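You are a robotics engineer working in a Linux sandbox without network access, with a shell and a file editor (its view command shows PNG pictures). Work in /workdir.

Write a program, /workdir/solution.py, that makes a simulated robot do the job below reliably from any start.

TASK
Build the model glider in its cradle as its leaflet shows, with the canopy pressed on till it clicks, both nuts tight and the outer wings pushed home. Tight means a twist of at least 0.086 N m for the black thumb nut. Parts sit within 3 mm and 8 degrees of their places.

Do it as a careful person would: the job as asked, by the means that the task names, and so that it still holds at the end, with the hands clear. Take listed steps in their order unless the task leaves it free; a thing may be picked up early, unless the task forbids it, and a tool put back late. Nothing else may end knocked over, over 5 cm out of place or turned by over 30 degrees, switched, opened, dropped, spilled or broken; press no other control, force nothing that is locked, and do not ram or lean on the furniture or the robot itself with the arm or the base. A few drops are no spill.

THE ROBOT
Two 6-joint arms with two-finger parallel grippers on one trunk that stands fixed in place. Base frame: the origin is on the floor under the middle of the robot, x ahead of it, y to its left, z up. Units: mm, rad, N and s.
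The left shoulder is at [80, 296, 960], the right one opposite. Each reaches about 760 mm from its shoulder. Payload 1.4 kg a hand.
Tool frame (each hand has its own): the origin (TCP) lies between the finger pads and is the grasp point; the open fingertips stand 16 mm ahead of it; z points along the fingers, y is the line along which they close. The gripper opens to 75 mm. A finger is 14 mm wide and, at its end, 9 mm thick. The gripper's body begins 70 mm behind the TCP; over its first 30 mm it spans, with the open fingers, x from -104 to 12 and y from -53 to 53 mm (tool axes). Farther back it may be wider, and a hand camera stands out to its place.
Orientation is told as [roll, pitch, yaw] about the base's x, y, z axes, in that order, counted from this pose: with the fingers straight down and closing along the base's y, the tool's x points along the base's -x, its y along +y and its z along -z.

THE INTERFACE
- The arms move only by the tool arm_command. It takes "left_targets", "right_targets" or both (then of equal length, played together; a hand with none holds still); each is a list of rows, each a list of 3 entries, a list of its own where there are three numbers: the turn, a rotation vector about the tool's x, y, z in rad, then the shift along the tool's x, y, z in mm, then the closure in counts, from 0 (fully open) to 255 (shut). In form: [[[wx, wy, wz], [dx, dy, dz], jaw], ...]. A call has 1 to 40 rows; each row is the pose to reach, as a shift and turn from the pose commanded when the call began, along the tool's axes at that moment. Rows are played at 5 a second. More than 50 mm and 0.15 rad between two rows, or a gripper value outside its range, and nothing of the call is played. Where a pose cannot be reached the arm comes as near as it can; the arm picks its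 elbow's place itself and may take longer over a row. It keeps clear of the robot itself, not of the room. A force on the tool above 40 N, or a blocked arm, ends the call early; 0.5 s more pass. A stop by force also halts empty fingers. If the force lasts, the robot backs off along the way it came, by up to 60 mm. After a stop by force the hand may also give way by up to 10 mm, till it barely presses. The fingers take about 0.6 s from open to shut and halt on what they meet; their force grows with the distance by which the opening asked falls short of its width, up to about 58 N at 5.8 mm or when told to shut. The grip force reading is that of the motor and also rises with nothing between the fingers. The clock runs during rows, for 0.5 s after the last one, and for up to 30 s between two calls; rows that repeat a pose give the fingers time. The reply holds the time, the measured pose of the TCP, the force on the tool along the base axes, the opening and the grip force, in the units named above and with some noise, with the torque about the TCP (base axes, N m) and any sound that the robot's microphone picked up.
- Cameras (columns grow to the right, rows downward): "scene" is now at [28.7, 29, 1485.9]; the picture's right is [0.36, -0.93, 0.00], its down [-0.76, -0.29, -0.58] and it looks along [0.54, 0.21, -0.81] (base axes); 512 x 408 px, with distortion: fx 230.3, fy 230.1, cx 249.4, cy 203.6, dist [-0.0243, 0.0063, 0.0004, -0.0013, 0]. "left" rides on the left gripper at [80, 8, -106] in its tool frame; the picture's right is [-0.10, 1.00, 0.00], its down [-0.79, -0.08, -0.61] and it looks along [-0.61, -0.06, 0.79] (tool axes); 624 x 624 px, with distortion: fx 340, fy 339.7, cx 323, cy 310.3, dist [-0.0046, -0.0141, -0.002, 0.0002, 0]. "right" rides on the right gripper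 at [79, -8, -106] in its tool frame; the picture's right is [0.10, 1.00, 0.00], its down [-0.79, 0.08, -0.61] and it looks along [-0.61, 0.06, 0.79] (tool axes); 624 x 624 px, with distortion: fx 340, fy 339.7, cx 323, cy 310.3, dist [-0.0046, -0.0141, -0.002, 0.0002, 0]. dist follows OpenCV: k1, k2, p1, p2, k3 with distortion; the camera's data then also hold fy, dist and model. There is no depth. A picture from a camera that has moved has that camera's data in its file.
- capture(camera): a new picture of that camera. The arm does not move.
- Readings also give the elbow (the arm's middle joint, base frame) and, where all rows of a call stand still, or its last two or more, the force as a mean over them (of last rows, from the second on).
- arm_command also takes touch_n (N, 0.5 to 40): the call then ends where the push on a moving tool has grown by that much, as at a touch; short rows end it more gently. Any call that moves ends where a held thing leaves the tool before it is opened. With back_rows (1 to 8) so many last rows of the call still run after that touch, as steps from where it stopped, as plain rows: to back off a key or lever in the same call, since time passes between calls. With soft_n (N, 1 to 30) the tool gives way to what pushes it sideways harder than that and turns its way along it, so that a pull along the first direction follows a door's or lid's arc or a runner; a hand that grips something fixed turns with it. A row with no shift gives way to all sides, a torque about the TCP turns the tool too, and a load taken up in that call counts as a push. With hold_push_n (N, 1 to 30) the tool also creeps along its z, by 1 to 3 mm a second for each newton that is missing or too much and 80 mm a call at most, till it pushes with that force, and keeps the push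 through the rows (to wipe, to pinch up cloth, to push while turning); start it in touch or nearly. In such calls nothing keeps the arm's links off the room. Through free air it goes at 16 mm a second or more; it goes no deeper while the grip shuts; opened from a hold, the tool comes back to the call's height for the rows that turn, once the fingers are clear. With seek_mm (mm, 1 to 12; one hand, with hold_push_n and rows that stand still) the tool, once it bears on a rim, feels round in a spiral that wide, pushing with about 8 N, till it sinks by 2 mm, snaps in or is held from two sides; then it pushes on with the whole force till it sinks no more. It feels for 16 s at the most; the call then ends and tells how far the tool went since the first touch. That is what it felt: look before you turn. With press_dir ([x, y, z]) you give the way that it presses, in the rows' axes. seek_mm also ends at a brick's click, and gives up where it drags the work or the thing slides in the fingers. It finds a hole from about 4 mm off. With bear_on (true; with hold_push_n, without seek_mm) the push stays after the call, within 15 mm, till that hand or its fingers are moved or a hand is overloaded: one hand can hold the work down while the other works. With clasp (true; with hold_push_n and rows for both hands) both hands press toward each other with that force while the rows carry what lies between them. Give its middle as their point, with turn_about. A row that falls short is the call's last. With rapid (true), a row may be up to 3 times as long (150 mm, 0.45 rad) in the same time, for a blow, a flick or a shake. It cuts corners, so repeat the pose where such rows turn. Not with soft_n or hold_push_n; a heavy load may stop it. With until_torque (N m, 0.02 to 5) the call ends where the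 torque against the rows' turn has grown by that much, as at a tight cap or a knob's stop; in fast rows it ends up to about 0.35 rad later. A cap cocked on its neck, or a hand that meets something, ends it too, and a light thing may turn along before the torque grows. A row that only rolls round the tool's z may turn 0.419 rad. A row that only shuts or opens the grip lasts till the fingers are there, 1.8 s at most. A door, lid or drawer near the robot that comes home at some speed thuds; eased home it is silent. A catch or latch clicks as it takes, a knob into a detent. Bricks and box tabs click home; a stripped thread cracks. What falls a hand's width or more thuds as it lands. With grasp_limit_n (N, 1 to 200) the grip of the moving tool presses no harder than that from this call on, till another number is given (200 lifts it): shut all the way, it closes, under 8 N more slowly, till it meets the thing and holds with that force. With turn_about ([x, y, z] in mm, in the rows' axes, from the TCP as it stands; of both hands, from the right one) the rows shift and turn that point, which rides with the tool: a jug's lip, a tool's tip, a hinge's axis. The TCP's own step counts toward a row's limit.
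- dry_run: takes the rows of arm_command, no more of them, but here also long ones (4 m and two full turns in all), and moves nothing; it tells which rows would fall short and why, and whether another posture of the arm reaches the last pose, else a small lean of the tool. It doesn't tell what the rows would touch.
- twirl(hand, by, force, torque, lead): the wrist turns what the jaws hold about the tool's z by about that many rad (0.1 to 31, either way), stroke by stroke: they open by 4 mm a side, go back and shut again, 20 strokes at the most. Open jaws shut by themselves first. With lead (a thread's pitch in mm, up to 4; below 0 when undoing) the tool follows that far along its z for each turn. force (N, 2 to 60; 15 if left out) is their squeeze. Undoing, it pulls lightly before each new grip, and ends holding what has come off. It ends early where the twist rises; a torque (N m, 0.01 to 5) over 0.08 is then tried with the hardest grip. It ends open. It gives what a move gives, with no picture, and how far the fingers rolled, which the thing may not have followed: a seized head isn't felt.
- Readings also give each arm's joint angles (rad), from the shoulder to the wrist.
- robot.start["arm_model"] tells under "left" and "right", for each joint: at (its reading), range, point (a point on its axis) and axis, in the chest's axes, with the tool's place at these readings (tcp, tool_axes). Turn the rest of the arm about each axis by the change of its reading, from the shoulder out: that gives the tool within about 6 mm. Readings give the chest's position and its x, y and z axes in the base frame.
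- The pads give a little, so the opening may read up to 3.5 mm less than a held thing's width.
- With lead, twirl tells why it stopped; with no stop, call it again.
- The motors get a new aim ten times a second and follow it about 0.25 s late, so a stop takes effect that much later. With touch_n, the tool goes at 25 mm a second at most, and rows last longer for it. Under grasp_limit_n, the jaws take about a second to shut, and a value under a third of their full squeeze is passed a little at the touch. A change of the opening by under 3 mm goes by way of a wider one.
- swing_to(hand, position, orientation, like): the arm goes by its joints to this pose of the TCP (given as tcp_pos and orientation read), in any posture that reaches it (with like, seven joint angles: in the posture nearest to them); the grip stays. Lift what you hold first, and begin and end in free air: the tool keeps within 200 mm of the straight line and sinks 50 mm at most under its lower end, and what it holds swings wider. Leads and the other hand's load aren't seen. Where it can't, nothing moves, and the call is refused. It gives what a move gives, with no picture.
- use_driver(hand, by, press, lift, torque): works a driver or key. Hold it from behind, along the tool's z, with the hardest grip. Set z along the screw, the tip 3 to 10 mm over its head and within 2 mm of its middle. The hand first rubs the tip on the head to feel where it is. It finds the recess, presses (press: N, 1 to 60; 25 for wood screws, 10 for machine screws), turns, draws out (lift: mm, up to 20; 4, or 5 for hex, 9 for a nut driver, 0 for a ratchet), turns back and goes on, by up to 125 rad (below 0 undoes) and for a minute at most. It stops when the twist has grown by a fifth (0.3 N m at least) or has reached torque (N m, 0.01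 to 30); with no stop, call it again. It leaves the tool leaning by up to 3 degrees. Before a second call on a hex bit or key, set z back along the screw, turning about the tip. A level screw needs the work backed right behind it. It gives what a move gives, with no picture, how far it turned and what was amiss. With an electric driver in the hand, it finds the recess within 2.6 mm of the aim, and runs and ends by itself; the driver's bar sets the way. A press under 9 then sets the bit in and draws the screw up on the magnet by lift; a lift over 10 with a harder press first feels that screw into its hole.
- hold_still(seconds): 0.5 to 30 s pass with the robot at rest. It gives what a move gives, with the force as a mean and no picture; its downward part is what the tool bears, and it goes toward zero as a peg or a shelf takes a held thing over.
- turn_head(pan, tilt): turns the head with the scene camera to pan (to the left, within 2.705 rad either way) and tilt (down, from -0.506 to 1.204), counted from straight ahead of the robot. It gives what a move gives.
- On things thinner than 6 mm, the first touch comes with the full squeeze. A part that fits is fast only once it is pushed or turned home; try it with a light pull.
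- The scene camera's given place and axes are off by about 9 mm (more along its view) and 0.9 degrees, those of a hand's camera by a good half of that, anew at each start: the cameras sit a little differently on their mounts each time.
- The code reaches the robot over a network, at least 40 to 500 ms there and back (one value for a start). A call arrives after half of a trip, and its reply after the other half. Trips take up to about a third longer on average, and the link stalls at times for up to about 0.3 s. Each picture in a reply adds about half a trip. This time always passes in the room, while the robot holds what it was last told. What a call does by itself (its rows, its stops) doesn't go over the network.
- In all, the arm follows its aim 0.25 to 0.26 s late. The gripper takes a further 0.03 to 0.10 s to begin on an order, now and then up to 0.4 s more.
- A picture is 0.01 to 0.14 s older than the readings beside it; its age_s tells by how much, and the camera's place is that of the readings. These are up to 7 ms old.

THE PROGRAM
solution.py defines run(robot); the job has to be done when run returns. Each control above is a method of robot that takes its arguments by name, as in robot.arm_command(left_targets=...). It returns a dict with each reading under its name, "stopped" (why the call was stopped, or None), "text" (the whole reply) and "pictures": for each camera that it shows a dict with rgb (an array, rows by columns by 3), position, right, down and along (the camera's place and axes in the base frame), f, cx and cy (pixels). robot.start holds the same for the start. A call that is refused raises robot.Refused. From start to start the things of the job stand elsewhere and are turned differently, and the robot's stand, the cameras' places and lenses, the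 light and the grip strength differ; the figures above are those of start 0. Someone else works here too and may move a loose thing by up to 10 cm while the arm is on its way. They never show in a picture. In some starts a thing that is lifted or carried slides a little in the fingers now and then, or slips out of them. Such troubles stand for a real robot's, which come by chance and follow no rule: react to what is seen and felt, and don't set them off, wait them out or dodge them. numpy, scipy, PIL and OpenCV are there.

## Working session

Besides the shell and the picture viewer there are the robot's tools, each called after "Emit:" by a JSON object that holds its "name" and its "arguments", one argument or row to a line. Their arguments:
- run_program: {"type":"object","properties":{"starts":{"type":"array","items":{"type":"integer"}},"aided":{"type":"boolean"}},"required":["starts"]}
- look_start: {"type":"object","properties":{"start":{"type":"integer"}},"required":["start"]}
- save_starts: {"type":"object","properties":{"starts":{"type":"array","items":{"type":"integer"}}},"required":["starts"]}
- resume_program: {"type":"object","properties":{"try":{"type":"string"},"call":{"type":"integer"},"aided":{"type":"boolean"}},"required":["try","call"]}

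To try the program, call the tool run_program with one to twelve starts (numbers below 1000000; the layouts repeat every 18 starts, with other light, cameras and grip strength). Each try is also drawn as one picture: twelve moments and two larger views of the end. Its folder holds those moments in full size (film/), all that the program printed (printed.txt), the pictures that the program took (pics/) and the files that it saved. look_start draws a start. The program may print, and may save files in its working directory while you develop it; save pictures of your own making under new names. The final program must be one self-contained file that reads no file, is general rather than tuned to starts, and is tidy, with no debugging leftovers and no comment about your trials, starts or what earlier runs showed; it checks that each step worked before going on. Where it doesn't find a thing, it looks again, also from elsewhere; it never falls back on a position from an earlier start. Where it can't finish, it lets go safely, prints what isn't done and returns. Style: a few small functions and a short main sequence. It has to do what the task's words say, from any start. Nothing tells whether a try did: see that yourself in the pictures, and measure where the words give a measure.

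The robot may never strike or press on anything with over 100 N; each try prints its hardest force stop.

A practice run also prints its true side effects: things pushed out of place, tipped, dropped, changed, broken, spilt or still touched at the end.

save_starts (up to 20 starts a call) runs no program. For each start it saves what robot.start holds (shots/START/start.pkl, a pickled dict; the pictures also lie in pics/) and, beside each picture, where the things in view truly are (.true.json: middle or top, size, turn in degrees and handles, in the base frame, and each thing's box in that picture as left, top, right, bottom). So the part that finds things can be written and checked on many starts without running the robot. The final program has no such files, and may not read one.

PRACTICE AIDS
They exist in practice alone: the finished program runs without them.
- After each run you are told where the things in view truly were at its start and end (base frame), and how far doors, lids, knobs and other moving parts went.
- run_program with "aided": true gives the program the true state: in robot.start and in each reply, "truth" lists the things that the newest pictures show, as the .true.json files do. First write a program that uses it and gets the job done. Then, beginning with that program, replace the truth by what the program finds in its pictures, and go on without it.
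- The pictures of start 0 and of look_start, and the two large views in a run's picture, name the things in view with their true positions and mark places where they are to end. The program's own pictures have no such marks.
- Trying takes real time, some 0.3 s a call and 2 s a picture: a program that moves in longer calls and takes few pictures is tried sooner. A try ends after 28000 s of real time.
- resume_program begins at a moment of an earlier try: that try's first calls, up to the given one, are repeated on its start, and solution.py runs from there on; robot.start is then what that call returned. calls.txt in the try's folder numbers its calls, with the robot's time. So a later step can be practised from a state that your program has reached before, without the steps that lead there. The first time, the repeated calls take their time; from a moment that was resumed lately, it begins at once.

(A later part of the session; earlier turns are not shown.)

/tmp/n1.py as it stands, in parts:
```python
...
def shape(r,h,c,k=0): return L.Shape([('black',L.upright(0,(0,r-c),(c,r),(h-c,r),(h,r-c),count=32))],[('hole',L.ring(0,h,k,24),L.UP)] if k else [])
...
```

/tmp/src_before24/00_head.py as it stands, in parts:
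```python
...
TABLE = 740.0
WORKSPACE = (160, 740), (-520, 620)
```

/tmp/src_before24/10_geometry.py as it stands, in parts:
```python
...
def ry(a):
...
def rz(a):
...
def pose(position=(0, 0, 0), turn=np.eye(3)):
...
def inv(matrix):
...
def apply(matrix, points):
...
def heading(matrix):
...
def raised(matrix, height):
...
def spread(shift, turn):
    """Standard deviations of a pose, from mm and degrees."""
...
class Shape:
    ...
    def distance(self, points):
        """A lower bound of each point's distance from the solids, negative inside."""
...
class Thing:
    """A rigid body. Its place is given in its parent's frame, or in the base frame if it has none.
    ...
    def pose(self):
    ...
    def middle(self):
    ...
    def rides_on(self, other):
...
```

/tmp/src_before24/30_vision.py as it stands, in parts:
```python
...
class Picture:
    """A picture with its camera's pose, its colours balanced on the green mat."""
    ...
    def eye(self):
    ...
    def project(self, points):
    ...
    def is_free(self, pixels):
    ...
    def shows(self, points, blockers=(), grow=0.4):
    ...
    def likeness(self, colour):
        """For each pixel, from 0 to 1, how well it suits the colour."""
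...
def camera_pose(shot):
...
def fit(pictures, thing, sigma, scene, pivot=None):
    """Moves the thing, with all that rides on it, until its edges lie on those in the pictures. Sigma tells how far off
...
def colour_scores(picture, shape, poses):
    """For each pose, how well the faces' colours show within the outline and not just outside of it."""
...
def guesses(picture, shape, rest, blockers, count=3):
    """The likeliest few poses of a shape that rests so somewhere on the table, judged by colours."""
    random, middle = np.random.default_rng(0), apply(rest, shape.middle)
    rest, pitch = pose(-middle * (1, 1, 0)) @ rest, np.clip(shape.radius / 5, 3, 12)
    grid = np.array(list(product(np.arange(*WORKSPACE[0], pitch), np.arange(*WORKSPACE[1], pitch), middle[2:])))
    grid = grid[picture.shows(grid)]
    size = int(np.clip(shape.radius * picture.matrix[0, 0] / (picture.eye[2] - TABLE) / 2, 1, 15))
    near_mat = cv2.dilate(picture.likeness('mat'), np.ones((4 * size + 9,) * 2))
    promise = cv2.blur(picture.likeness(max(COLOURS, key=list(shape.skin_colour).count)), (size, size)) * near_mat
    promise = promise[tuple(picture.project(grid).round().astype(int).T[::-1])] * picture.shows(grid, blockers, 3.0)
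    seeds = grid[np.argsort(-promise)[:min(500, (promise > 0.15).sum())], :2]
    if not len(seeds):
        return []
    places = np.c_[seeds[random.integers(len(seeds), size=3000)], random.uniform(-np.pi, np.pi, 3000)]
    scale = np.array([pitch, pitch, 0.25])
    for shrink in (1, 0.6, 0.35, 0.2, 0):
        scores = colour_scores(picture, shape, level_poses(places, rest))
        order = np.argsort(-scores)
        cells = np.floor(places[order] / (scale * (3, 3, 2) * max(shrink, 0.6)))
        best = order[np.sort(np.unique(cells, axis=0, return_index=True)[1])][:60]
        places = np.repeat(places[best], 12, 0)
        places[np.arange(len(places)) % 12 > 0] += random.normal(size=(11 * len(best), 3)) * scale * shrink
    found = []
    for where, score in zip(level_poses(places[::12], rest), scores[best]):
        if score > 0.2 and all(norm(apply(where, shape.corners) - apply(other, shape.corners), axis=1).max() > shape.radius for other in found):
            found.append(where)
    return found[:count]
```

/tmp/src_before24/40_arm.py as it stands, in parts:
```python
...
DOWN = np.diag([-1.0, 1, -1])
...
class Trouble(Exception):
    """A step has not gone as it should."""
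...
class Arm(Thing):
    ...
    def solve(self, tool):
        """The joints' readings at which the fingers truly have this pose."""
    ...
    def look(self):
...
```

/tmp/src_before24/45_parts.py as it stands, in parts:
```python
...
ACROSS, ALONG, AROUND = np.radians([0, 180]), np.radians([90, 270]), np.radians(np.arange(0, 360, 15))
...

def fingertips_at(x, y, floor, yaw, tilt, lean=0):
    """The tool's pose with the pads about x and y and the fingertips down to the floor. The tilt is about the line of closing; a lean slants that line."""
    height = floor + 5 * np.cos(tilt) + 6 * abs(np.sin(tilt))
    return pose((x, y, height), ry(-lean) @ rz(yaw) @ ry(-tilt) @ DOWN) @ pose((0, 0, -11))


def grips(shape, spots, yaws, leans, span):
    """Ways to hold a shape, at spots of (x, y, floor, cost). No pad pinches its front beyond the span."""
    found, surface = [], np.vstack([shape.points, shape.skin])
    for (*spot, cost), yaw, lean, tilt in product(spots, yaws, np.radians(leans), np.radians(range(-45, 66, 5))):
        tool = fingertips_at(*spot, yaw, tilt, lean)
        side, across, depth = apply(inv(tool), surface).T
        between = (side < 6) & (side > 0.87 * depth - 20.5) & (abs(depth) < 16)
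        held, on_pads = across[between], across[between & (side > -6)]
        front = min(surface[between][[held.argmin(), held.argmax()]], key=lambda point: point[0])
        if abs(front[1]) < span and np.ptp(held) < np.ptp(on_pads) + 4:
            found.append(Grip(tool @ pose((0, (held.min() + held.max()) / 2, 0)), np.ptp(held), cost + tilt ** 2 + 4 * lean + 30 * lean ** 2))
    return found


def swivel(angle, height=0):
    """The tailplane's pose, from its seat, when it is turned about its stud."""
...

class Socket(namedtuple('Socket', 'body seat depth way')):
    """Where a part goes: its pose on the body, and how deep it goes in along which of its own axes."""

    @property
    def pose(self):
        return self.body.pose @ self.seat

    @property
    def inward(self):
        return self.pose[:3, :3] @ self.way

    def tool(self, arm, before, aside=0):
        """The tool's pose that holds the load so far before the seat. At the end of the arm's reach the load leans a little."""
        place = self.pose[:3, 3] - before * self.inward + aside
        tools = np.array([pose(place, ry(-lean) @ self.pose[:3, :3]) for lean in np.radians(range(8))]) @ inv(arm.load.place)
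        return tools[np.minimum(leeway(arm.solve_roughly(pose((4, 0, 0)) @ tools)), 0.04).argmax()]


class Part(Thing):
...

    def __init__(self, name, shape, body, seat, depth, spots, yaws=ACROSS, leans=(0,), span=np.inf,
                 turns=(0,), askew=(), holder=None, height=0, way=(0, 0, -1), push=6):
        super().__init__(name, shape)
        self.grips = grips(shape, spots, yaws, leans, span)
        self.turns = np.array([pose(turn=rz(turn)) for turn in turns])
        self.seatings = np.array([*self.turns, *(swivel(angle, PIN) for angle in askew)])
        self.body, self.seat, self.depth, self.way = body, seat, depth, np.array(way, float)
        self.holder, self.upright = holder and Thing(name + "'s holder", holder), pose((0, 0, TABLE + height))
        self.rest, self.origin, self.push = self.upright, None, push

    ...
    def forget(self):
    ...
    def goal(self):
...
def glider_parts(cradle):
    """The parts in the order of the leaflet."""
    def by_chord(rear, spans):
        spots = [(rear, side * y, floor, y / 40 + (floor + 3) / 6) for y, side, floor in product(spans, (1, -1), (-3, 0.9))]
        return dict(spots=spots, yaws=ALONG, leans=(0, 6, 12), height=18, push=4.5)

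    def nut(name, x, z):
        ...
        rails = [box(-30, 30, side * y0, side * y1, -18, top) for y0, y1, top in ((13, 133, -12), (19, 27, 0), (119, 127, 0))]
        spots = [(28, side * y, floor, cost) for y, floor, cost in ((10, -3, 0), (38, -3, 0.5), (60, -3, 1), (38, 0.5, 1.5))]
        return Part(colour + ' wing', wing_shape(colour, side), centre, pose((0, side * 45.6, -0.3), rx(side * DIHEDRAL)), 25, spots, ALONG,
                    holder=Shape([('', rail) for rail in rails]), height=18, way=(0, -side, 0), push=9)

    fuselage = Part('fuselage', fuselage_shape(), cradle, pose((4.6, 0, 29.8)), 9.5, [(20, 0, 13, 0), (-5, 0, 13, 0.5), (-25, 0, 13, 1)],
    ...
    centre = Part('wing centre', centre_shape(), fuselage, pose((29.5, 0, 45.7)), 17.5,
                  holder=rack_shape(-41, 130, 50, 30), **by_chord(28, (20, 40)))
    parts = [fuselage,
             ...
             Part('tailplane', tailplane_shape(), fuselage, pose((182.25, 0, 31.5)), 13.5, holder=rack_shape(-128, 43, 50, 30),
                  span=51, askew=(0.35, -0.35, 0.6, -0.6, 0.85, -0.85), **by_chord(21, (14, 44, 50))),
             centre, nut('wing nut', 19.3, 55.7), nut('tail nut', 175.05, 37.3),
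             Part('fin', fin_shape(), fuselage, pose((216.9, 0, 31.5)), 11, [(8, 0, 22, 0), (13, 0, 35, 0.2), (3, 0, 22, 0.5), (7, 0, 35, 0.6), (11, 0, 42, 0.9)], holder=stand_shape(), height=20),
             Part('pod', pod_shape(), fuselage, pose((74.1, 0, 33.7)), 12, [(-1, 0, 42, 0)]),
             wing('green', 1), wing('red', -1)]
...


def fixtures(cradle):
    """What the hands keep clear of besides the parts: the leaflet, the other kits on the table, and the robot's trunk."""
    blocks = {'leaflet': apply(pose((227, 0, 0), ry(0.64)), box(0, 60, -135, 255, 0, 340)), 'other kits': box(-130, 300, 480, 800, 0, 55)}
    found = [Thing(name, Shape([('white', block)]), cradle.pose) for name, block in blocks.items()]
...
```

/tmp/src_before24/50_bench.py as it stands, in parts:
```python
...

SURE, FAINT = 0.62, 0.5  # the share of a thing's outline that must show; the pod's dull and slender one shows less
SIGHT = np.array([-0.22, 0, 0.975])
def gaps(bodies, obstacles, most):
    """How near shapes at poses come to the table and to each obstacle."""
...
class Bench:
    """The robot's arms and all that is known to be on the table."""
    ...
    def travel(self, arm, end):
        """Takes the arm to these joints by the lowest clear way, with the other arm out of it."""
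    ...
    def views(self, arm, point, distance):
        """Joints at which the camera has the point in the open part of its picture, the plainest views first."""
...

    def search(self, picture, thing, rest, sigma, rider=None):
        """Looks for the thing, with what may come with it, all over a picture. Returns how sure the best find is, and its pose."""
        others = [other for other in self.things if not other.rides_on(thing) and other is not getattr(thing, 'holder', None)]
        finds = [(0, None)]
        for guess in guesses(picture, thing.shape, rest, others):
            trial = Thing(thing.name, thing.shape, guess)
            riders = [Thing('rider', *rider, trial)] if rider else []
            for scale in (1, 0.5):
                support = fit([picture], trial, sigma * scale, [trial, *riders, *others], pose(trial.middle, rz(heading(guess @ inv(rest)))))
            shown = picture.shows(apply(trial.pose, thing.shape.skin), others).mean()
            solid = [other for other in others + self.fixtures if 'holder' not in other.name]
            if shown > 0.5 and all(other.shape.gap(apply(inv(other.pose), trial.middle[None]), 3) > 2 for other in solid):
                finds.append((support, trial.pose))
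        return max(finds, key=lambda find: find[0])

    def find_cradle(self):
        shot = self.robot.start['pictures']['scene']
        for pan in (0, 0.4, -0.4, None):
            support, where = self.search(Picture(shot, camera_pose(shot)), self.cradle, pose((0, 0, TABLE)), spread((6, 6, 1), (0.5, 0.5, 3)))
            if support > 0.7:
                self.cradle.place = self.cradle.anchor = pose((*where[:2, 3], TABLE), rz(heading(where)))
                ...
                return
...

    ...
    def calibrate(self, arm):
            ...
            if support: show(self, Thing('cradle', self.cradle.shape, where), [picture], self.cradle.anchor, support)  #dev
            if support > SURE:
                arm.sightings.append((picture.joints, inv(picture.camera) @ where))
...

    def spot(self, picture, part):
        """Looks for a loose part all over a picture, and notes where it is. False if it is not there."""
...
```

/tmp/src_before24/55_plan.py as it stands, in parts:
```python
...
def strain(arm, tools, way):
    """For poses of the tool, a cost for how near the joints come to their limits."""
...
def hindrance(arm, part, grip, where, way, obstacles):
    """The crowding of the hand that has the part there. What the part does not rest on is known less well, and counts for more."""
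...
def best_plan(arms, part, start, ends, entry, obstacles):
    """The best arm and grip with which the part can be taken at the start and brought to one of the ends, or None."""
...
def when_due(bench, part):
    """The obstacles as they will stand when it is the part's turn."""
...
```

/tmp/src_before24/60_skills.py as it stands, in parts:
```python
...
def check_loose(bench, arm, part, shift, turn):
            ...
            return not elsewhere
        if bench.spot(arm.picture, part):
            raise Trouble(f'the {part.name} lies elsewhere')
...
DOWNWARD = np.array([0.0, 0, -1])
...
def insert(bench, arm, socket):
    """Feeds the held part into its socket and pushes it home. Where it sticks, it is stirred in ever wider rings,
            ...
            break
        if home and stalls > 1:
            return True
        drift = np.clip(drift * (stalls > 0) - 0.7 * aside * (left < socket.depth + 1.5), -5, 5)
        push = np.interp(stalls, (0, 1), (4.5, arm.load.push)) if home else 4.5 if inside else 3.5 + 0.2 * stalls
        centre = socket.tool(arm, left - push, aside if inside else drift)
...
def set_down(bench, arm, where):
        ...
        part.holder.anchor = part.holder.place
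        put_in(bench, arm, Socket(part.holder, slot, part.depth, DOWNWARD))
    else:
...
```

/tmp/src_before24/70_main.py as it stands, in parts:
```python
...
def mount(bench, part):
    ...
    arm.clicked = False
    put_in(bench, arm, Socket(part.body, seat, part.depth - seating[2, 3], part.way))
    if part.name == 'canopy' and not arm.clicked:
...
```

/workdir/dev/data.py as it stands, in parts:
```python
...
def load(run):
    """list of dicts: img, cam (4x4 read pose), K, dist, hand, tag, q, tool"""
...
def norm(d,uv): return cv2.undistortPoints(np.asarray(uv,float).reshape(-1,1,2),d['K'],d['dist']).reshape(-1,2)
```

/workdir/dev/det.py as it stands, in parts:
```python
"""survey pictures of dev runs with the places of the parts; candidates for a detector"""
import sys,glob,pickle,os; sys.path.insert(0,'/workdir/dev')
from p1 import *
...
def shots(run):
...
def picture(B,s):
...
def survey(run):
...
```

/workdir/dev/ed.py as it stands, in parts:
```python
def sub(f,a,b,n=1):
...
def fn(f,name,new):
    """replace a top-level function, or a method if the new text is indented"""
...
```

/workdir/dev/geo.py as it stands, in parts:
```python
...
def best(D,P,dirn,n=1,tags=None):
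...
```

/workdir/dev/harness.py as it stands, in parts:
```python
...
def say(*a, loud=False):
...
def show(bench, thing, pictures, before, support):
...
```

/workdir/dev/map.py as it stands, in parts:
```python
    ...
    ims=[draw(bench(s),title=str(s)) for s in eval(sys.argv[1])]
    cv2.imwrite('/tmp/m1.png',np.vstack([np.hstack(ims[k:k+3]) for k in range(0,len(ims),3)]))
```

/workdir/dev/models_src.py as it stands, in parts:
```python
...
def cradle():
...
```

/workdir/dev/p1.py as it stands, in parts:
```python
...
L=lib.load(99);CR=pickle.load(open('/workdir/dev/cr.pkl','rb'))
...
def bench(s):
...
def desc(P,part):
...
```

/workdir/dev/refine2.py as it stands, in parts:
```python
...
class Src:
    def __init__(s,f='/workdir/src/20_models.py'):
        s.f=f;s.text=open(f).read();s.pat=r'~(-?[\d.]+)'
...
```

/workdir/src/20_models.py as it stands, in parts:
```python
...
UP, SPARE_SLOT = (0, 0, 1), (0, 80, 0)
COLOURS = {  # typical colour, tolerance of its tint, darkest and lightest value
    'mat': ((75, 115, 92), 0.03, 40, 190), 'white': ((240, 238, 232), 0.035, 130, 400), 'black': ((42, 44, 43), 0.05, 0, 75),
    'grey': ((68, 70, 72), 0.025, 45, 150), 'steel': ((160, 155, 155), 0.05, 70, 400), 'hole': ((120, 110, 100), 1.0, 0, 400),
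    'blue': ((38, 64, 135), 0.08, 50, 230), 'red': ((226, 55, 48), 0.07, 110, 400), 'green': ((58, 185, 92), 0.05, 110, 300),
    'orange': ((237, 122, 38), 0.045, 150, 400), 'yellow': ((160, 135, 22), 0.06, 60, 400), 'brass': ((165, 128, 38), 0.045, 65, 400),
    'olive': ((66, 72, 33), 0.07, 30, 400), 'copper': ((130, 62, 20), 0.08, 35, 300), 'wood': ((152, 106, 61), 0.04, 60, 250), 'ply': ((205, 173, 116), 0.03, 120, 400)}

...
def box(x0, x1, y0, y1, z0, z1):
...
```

```bash
cd /workdir; export OMP_NUM_THREADS=1; python3 - <<'E'
import sys; sys.path.insert(0,'dev')
from ed import *
sub('src/20_models.py',"'olive': ((66, 72, 33), 0.07, 30, 400)","'olive': ((74, 71, 29), 0.085, 30, 400)")
sub('src/30_vision.py','''    grid = np.array(list(product(np.arange(*WORKSPACE[0], pitch), np.arange(*WORKSPACE[1], pitch), middle[2:])))
''','''    upward = (shape.skin_normal @ rest[2, :3] > 0.5) & (shape.distance(shape.skin) > -0.2)
    colour = max(COLOURS, key=list(shape.skin_colour[upward]).count)
    height = apply(rest, shape.skin[upward & (shape.skin_colour == colour)])[:, 2].mean()
    grid = np.array(list(product(np.arange(*WORKSPACE[0], pitch), np.arange(*WORKSPACE[1], pitch), [height])))
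''')
sub('src/30_vision.py',"picture.likeness(max(COLOURS, key=list(shape.skin_colour).count))","picture.likeness(colour)")
E
(for k in 0 1; do python3 dev/det.py $k "weight" & done; wait); python3 /tmp/t3.py; python3 /tmp/t6.py
```

```text
weight 113 134
    q true [0.6  0.72 0.8 ] false [0.37 0.49 0.56 0.57]
    c true [0.4  0.51 0.6 ] false [0.36 0.4  0.45 0.49]
    q+c/2 true [0.8  1.03 1.11] false [0.54 0.67 0.75 0.77]
304:0.74 333:0.78 348:0.84 358:0.80 336:0.66 486:0.88 574:0.86 338:0.77 350:0.77 274:0.80 389:0.80 323:0.88 467:0.88 313:0.79 461:0.92 327:0.62 291:0.83 354:0.72 290:0.87 341:0.77 426:0.80 344:0.72 411:0.84 290:0.75 356:0.76 444:0.89 402:0.92 290:0.78 330:0.80 342:0.74 418:0.85 330:0.75 440:0.89 428:0.91 398:0.90 297:0.72 375:0.85 332:0.85 296:0.74 349:0.93 369:0.80 743:0.89 579:0.87 340:0.85 353:0.80 274:0.80 422:0.84 643:0.00 292:0.86 329:0.73 335:0.72 425:0.87
(0.5478809904579804, 0.6113607062772862, np.False_, np.float64(0.7594741848223691))
(0.4843518832732633, 0.5463409716902109, np.False_, np.float64(0.2522020780143578))
[[0.48 0.49 0.62 0.69]
 [0.25 0.51 0.84 0.9 ]
 [0.05 0.07 0.18 1.16]]
[[0.   0.   0.73 0.9 ]
 [0.   0.51 0.64 0.87]
 [0.   0.06 0.54 2.52]]
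```

```bash
cd /workdir; export OMP_NUM_THREADS=1; cat > /tmp/t7.py <<'E'
import sys; sys.path.insert(0,'/workdir/dev')
from det import *
ims=[]
for run in ('023_start39','023_start36'):
    B,S=survey(run);S,_=shots(run);S=[s for s in S if s[1]!='scene' and s[0]>12][:60]
    X,Y=np.meshgrid(np.arange(420,-300,-2.),np.arange(760,-740,-2.),indexing='ij');P=L.apply(B.cradle.pose,np.stack([X,Y,0*X],-1).reshape(-1,3))
    out=np.zeros((len(P),3));best=np.zeros(len(P))
    for s in S:
        p=picture(B,s)
        if p.eye[2]<930: continue
        uv=p.project(P);ok=p.is_free(uv)&((P-p.eye)@p.camera[:3,2]>50);w=ok*(p.eye[2]-740)/np.linalg.norm(P-p.eye,axis=1)
        m=w>best;best[m]=w[m];u=uv[m].astype(int).clip(0,623);out[m]=p.rgb[u[:,1],u[:,0]]
    im=out.reshape(*X.shape,3).astype('u1').copy()
    for x in range(-200,401,100): cv2.line(im,(0,(420-x)//2),(999,(420-x)//2),(255,255,0));cv2.putText(im,str(x),(0,(420-x)//2-2),0,.4,(255,255,0))
    for y in range(-700,701,100): cv2.line(im,((760-y)//2,0),((760-y)//2,999),(255,255,0));cv2.putText(im,str(y),((760-y)//2+2,355),0,.4,(255,255,0))
    ims.append(im)
cv2.imwrite('/tmp/m1.png',np.hstack(ims)[...,::-1])
E
python3 /tmp/t7.py
```

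```text
(no output)
```

View /tmp/m1.png

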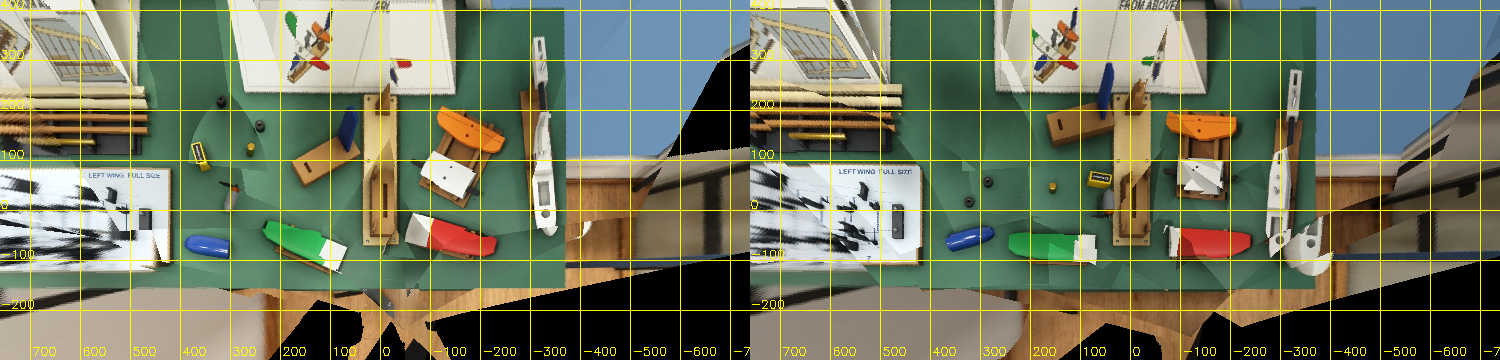

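```bash
cd /workdir; export OMP_NUM_THREADS=1; grep -h "PLAN tailplane" runs/022_*/notes.txt | cut -c1-80; cat > /tmp/t1.py <<'E'
import sys; sys.path.insert(0,'/workdir/dev')
from p1 import *
from itertools import product
for s in eval(sys.argv[1]):
    B=bench(s);p=B.parts['tailplane'];ob=L.when_due(B,p)
    cen=L.grips(p.shape,[(21,y,f,(f+3)/3) for y in (0,7,-7) for f in (-3,0.9)],L.ALONG,(0,),np.inf)
    tip=L.grips(p.shape,[(21,y,f,2+(f+3)/3) for y in (42,-42) for f in (-3,)],L.ALONG,(0,),np.inf)
    p.seatings=np.array([L.pose(),*(L.swivel(a*sd,L.PIN) for a in (0.35,0.6,0.85,1.1) for sd in (1,-1))])
    p.grips=cen;o=['direct '+desc(L.best_plan(B.arms,p,p.lying,p.goal@p.seatings,p.entry,ob),p)];R=[]
    for x,y,a in product((0,-15),(-15,0,15),(-35,-20,20,35)):
        W=p.holder.pose@L.pose((x,y,0),L.rz(np.radians(a)))
        gap=L.gaps([(p.shape,W)],[t for t in ob if t is not p.holder],10)[1:].min()
        if gap<3: continue
        p.grips=cen;P2=L.best_plan(B.arms,p,W,p.goal@p.seatings,p.entry,ob)
        if P2:
            p.grips=cen+tip;P1=L.best_plan(B.arms,p,p.lying,W[None],L.LIFT,ob)
            R.append((P2.cost+(P1.cost if P1 else 50),'(%d,%d,%d) %s > %s'%(x,y,a,desc(P1,p)[:-7],desc(P2,p))))
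    print(s,' | '.join(o+[r[1] for r in sorted(R)[:2]]),len(R),flush=True)
E
python3 /tmp/t1.py "[0,13,5,1,10]" > /tmp/a.txt & python3 /tmp/t1.py "[6,17,8,7,3]" > /tmp/b.txt; wait; cat /tmp/a.txt /tmp/b.txt
```

```text
285 PLAN tailplane left 7.1 [1 60 11 -8 -39 -92] !!
302 PLAN tailplane left 8.3 [1 65 10 -2 -37 -92] !!
644 PLAN tailplane left 7.8 [0 56 11 -8 -39 -92] !!
667 PLAN tailplane right 7.8 [2 -62 9 24 -54 91] !!
248 PLAN tailplane right 8.8 [2 -65 9 18 -53 92] !!
263 PLAN tailplane right 11.8 [2 -62 10 20 -50 91] !!
216 PLAN tailplane left 3.9 [-1 20 15 -23 -32 -88] !!
213 PLAN tailplane right 2.6 [-0 -5 18 23 -23 87] !!
0 direct NONE 0
13 direct NONE 0
5 direct l6.0 t25 @0 l0 y63 0
1 direct r5.5 t50 @-7 l0 y-63 0
10 direct l4.4 t20 @7 l0 y49 0
6 direct NONE 0
17 direct NONE 0
8 direct l9.1 t40 @7 l0 y49 0
7 direct r4.8 t55 @7 l0 y-49 0
3 direct r5.1 t45 @0 l0 y-63 0
```

```bash
cd /workdir; export OMP_NUM_THREADS=1; sed -i "s/if t is not p.holder\]/if 'holder' not in t.name]/" /tmp/t1.py; python3 /tmp/t1.py "[0,13,5,1,10]" > /tmp/a.txt & python3 /tmp/t1.py "[6,17,8,7,3]" > /tmp/b.txt; wait; cat /tmp/a.txt /tmp/b.txt
```

```text
0 direct NONE | (0,-15,35)  > l8.3 t45 @-7 l0 y34 | (0,-15,20)  > l10.3 t50 @-7 l0 y34 2
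13 direct NONE | (-15,0,-20) r1.8 t10 @0 > r4.4 t40 @0 l0 y-20 | (0,0,-20) r2.0 t10 @0 > r4.7 t40 @0 l0 y-20 18
5 direct l6.0 t25 @0 l0 y63 | (-15,0,20) l3.4 t25 @0 > l4.2 t30 @0 l0 y34 | (0,0,20) l3.5 t25 @0 > l4.5 t25 @0 l0 y63 20
1 direct r5.5 t50 @-7 l0 y-63 | (0,0,-35) r2.2 t40 @0  > r7.1 t50 @-7 l0 y-63 | (0,-15,-35) r4.0 t35 @-7  > r7.7 t50 @-7 l0 y-63 10
10 direct l4.4 t20 @7 l0 y49 | (0,0,-20) l1.9 t20 @0 > l3.9 t35 @0 l0 y20 | (-15,0,-20) l1.8 t20 @0 > l4.2 t35 @0 l0 y20 19
6 direct NONE | (-15,0,-20) r1.4 t30 @0  > r6.0 t50 @-7 l0 y-34 | (0,0,-35) r2.1 t35 @0  > r5.4 t55 @0 l0 y-34 17
17 direct NONE | (-15,0,-20) r1.8 t10 @0 > r4.5 t40 @0 l0 y-63 | (0,0,-20) r1.9 t15 @0 > r4.5 t40 @0 l0 y-63 10
8 direct l9.1 t40 @7 l0 y49 | (0,0,-20)  > r4.7 t50 @0 l0 y-49 | (-15,0,-20)  > r4.8 t50 @0 l0 y-49 10
7 direct r4.8 t55 @7 l0 y-49 | (0,0,-20) r2.4 t50 @0  > r4.7 t50 @0 l0 y-49 | (-15,0,-20) r2.4 t50 @0  > r4.8 t50 @0 l0 y-49 14
3 direct r5.1 t45 @0 l0 y-63 | (0,0,-20) r1.5 t30 @0  > r4.9 t50 @0 l0 y-49 | (-15,0,-20) r1.5 t30 @0  > r5.1 t50 @7 l0 y-49 16
```

```bash
cd /workdir; export OMP_NUM_THREADS=1; cat > /tmp/t1.py <<'E'
import sys; sys.path.insert(0,'/workdir/dev')
from p1 import *
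from itertools import product
for s in eval(sys.argv[1]):
    B=bench(s);p=B.parts['tailplane'];ob=L.when_due(B,p)
    p.grips=L.grips(p.shape,[(21,y,f,(f+3)/3) for y in (0,7,-7) for f in (-3,0.9)],L.ALONG,(0,),np.inf)
    p.seatings=np.array([L.pose(),*(L.swivel(a*sd,L.PIN) for a in (0.35,0.6,0.85,1.1) for sd in (1,-1))]);R=[]
    for x,y,a in product((10,0,-12,-24),(-18,0,18),(20,30,40,50)):
        W=p.holder.pose@L.pose((x,y,0),L.rz(np.radians(a)))
        gap=L.gaps([(p.shape,W)],[t for t in ob if 'holder' not in t.name],10)[1:].min()
        P=L.best_plan(B.arms,p,W,p.goal@p.seatings,p.entry,ob)
        if P:
            a_,g=P.arm,P.grip;T=W@g.tool
            R.append((P.cost,'(%d,%d,%d) gap %.0f %s strain %.1f hind %.1f elbow %.2f'%(x,y,a,gap,desc(P,p),L.strain(a_,T[None],L.LIFT)[0],L.hindrance(a_,p,g,W,L.LIFT,ob),a_.solve(L.raised(T,50))[2])))
    print(s,'\n'.join([r[1] for r in sorted(R)[:12]]),len(R),flush=True)
E
python3 /tmp/t1.py "[0]"
```

```text
0 (-24,-18,50) gap -3 l4.8 t40 @-7 l0 y49 strain 0.2 hind 1.1 elbow 0.91
(-12,-18,50) gap -3 l4.9 t40 @-7 l0 y49 strain 0.3 hind 1.1 elbow 0.77
(0,-18,50) gap 8 l5.1 t40 @-7 l0 y49 strain 0.5 hind 1.1 elbow 0.59
(10,-18,50) gap 10 l5.4 t45 @-7 l0 y49 strain 0.3 hind 1.6 elbow 0.78
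(-12,-18,40) gap 2 l5.8 t40 @-7 l0 y49 strain 0.3 hind 1.9 elbow 0.68
(0,-18,40) gap 10 l5.8 t45 @-7 l0 y49 strain 0.2 hind 2.0 elbow 0.81
(10,-18,40) gap 10 l6.0 t45 @-7 l0 y49 strain 0.4 hind 2.0 elbow 0.66
(-12,0,50) gap -3 l6.4 t35 @0 l0 y63 strain 0.4 hind 2.3 elbow 0.68
(-24,-18,40) gap -3 l6.4 t40 @-7 l0 y49 strain 0.2 hind 1.4 elbow 0.83
(-24,0,50) gap -3 l6.4 t35 @0 l0 y49 strain 0.2 hind 1.4 elbow 0.83
(10,-18,30) gap 10 l7.0 t50 @-7 l0 y34 strain 0.3 hind 1.9 elbow 0.75
(0,0,50) gap 8 l7.4 t40 @-7 l0 y49 strain 0.3 hind 2.3 elbow 0.72 22
```

```bash
cd /workdir; export OMP_NUM_THREADS=1; python3 - <<'E'
import sys; sys.path.insert(0,'dev')
from ed import *
# ---- bench: search and survey
sub('src/50_bench.py',"SURE, FAINT = 0.62, 0.5  # the share of a thing's outline that must show; the pod's dull and slender one shows less",
 "SURE, LIKELY = 0.95, 0.72  # what a find must be worth to end a search, and to count at all")
fn('src/50_bench.py','search','''    def search(self, picture, thing, rest, sigma, rider=None):
        """Looks for the thing, with what may come with it, all over a picture. Returns what the best find is worth, and its pose."""
        def find(guess):
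            trial = Thing(thing.name, thing.shape, guess)
            riders = [Thing('rider', *rider, trial)] if rider else []
            for scale in (1, 0.5):
                support = fit([picture], trial, sigma * scale, [trial, *riders, *others], pose(trial.middle, rz(heading(guess @ inv(rest)))))
            shown = picture.shows(apply(trial.pose, thing.shape.skin), others).mean()
            apart = all(other.shape.gap(apply(inv(other.pose), trial.middle[None]), 3) > 2 for other in others + self.fixtures if 'holder' not in other.name)
            return apart * (support + colour_scores(picture, thing.shape, trial.pose[None])[0] / 2) * min(1, 0.35 + shown) * (shown > 0.45), trial.pose

        others = [other for other in self.things if not other.rides_on(thing) and other is not getattr(thing, 'holder', None)]
        worth, where = max([(0, None), *map(find, guesses(picture, thing.shape, rest, others))], key=lambda found: found[0])
        if worth < 0.6:
            return worth, where
        middle = pose(apply(where, thing.shape.middle))
        return max((worth, where), find(middle @ pose(turn=rz(np.pi)) @ inv(middle) @ where), key=lambda found: found[0])
''')
sub('src/50_bench.py',"""            support, where = self.search(Picture(shot, camera_pose(shot)), self.cradle, pose((0, 0, TABLE)), spread((6, 6, 1), (0.5, 0.5, 3)))
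            if support > 0.7:""","""            worth, where = self.search(Picture(shot, camera_pose(shot)), self.cradle, pose((0, 0, TABLE)), spread((6, 6, 1), (0.5, 0.5, 3)))
            if worth > 0.9:""")
sub('src/50_bench.py',"if support > SURE:","if support > 0.62:")
fn('src/50_bench.py','spot','''    def spot(self, picture, part, least):
        """Looks for a loose part all over a picture, and notes where it is, if the find is worth more than the least. Returns that worth, or else 0."""
        finds = []
        for in_holder in [pose(), pose(-np.array(SPARE_SLOT))] if part.name == 'fin' else [pose()]:
            rider = part.holder and (part.holder.shape, in_holder)
            finds.append((*self.search(picture, part, part.upright, spread((4, 4, 1), (0.3, 0.3, 5)), rider), in_holder))
        worth, where, in_holder = max(finds, key=lambda find: find[0])
        if worth > 0.6: show(self, Thing(part.name, part.shape, where), [picture], where, worth)  #dev
        worth = worth and worth * part.dullness * np.interp(norm(where[:3, 3] - picture.eye), (400, 550), (1, 0.7))
        if worth <= least:
            return 0
        part.rest, part.place = part.upright, where
        if part.holder and (part.origin is None or part.name == 'fin'):
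            part.holder.place = where @ in_holder
        return worth
''')
fn('src/50_bench.py','survey','''    def survey(self, parts):
        """Looks over the table, from one place after another, until the parts are found for sure or all has been seen twice."""
        best = dict.fromkeys(parts, LIKELY)
        for part in parts:
            part.forget()
        spots = [(80, -170), (80, 140), (60, 330), (60, -300), (190, 280), (0, 0), (190, -200), (-50, 230), (-50, -180)]
        for choice, point in product((0, 4), apply(self.cradle.pose, [(x, y, 0) for x, y in spots])):
            arm, wanted = self.arms[int(point[1] < 0)], [part for part in parts if best[part] < SURE]
            if any(best[part] < 0.85 or norm(part.middle - point) < 180 for part in wanted):
                for view in self.views(arm, point, 330)[choice:choice + 1]:
                    self.travel(arm, view)
                    picture = arm.look()
                    for part in wanted:
                        best[part] = self.spot(picture, part, best[part]) or best[part]
        say('SURVEY', ' '.join('%s %.2f' % (part.name[:6], best[part]) for part in parts if best[part] < 1.1), loud=True)  #dev
        if any(part.place is None for part in parts):
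            raise Trouble(' and '.join(f'the {part.name}' for part in parts if part.place is None) + ' could not be found')
''')
sub('src/60_skills.py',"if bench.spot(arm.picture, part):","if bench.spot(arm.picture, part, SURE):")
# ---- parts
sub('src/45_parts.py','''def grips(shape, spots, yaws, leans, span):
    """Ways to hold a shape, at spots of (x, y, floor, cost). No pad pinches its front beyond the span."""''','''def grips(shape, spots, yaws):
    """Ways to hold a shape, at spots of (x, y, floor, cost)."""''')
sub('src/45_parts.py','''    for (*spot, cost), yaw, lean, tilt in product(spots, yaws, np.radians(leans), np.radians(range(-45, 66, 5))):
        tool = fingertips_at(*spot, yaw, tilt, lean)''','''    for (*spot, cost), yaw, tilt in product(spots, yaws, np.radians(range(-45, 66, 5))):
        tool = fingertips_at(*spot, yaw, tilt)''')
sub('src/45_parts.py','''        front = min(surface[between][[held.argmin(), held.argmax()]], key=lambda point: point[0])
        if abs(front[1]) < span and np.ptp(held) < np.ptp(on_pads) + 4:''','''        if np.ptp(held) < np.ptp(on_pads) + 4:''')
sub('src/45_parts.py',"cost + tilt ** 2 + 4 * lean + 30 * lean ** 2))","cost + tilt ** 2))")
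sub('src/45_parts.py','''def fingertips_at(x, y, floor, yaw, tilt, lean=0):
    """The tool's pose with the pads about x and y and the fingertips down to the floor. The tilt is about the line of closing; a lean slants that line."""''','''def fingertips_at(x, y, floor, yaw, tilt):
    """The tool's pose with the pads about x and y and the fingertips down to the floor. The tilt is about the line of closing."""''')
sub('src/45_parts.py',"ry(-lean) @ rz(yaw) @ ry(-tilt) @ DOWN)","rz(yaw) @ ry(-tilt) @ DOWN)")
sub('src/45_parts.py',"""yaws=ACROSS, leans=(0,), span=np.inf,
                 turns=(0,), askew=(), holder=None, height=0, way=(0, 0, -1), push=6):""","""yaws=ACROSS,
                 turns=(0,), askew=(), holder=None, height=0, way=(0, 0, -1), push=6, dullness=1):""")
sub('src/45_parts.py',"grips(shape, spots, yaws, leans, span)","grips(shape, spots, yaws)")
sub('src/45_parts.py',"self.rest, self.origin, self.push = self.upright, None, push","self.rest, self.origin, self.push, self.dullness = self.upright, None, push, dullness")
sub('src/45_parts.py','''    def by_chord(rear, spans):
        spots = [(rear, side * y, floor, y / 40 + (floor + 3) / 6) for y, side, floor in product(spans, (1, -1), (-3, 0.9))]
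        return dict(spots=spots, yaws=ALONG, leans=(0, 6, 12), height=18, push=4.5)
''','''    def by_chord(rear, spans, shallow):
        spots = [(rear, y, floor, abs(y) / 40 + cost) for y, (floor, cost) in product(spans, ((-3, 0), (0.9, shallow)))]
        return dict(spots=spots, yaws=ALONG, height=18, push=4.5)
''')
sub('src/45_parts.py',"**by_chord(28, (20, 40)))","**by_chord(28, (20, -20, 40, -40), 2))")
sub('src/45_parts.py',"span=51, askew=(0.35, -0.35, 0.6, -0.6, 0.85, -0.85), **by_chord(21, (14, 44, 50))),","askew=np.outer((0.35, 0.6, 0.85, 1.1), (1, -1)).flat, **by_chord(21, (0, 7, -7), 0.6)),")
sub('src/45_parts.py',"12, [(-1, 0, 42, 0)]),","12, [(-1, 0, 42, 0)], dullness=1.25),")
sub('src/45_parts.py',"'other kits': box(-130, 300, 480, 800, 0, 55)}","'building board': box(-125, 90, 415, 800, 0, 20),\n              'other kits': box(-130, 300, 465, 800, 0, 55)}")
sub('src/45_parts.py',"class Socket(namedtuple('Socket', 'body seat depth way')):\n    \"\"\"Where a part goes: its pose on the body, and how deep it goes in along which of its own axes.\"\"\"",
 "class Socket(namedtuple('Socket', 'body seat depth way push')):\n    \"\"\"Where a part goes: its pose on the body, how deep it goes in along which of its own axes, and how far the hand pushes on.\"\"\"")
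sub('src/60_skills.py',"if home and stalls > 1:","if home and (stalls > 1 or not socket.push):")
sub('src/60_skills.py',"(4.5, arm.load.push))","(4.5, socket.push))")
sub('src/60_skills.py',"Socket(part.holder, slot, part.depth, DOWNWARD)","Socket(part.holder, slot, part.depth, DOWNWARD, 0)")
sub('src/70_main.py',"part.depth - seating[2, 3], part.way))","part.depth - seating[2, 3], part.way, part.push))")
E
cat > /tmp/t8.py <<'E'
import sys; sys.path.insert(0,'/workdir/dev')
from p1 import *
o=[]
for s in range(18):
    B=L.Bench(types.SimpleNamespace(start=pickle.load(open(f'/workdir/shots/{s}/start.pkl','rb'))));shot=B.robot.start['pictures']['scene']
    w,T=B.search(L.Picture(shot,L.camera_pose(shot)),B.cradle,L.pose((0,0,740)),L.spread((6,6,1),(.5,.5,3)))
    o.append('%.2f/%.0f'%(w,np.linalg.norm(T[:2,3]-CR[s][:2,3])))
print(*o)
E
python3 /tmp/t8.py
```

```text
1.10/0 1.03/0 1.18/0 1.11/0 1.06/0 1.09/0 1.11/0 1.10/0 1.09/2 1.10/0 1.10/0 1.15/0 1.13/0 1.16/0 1.15/3 1.11/0 1.15/0 1.19/0
```

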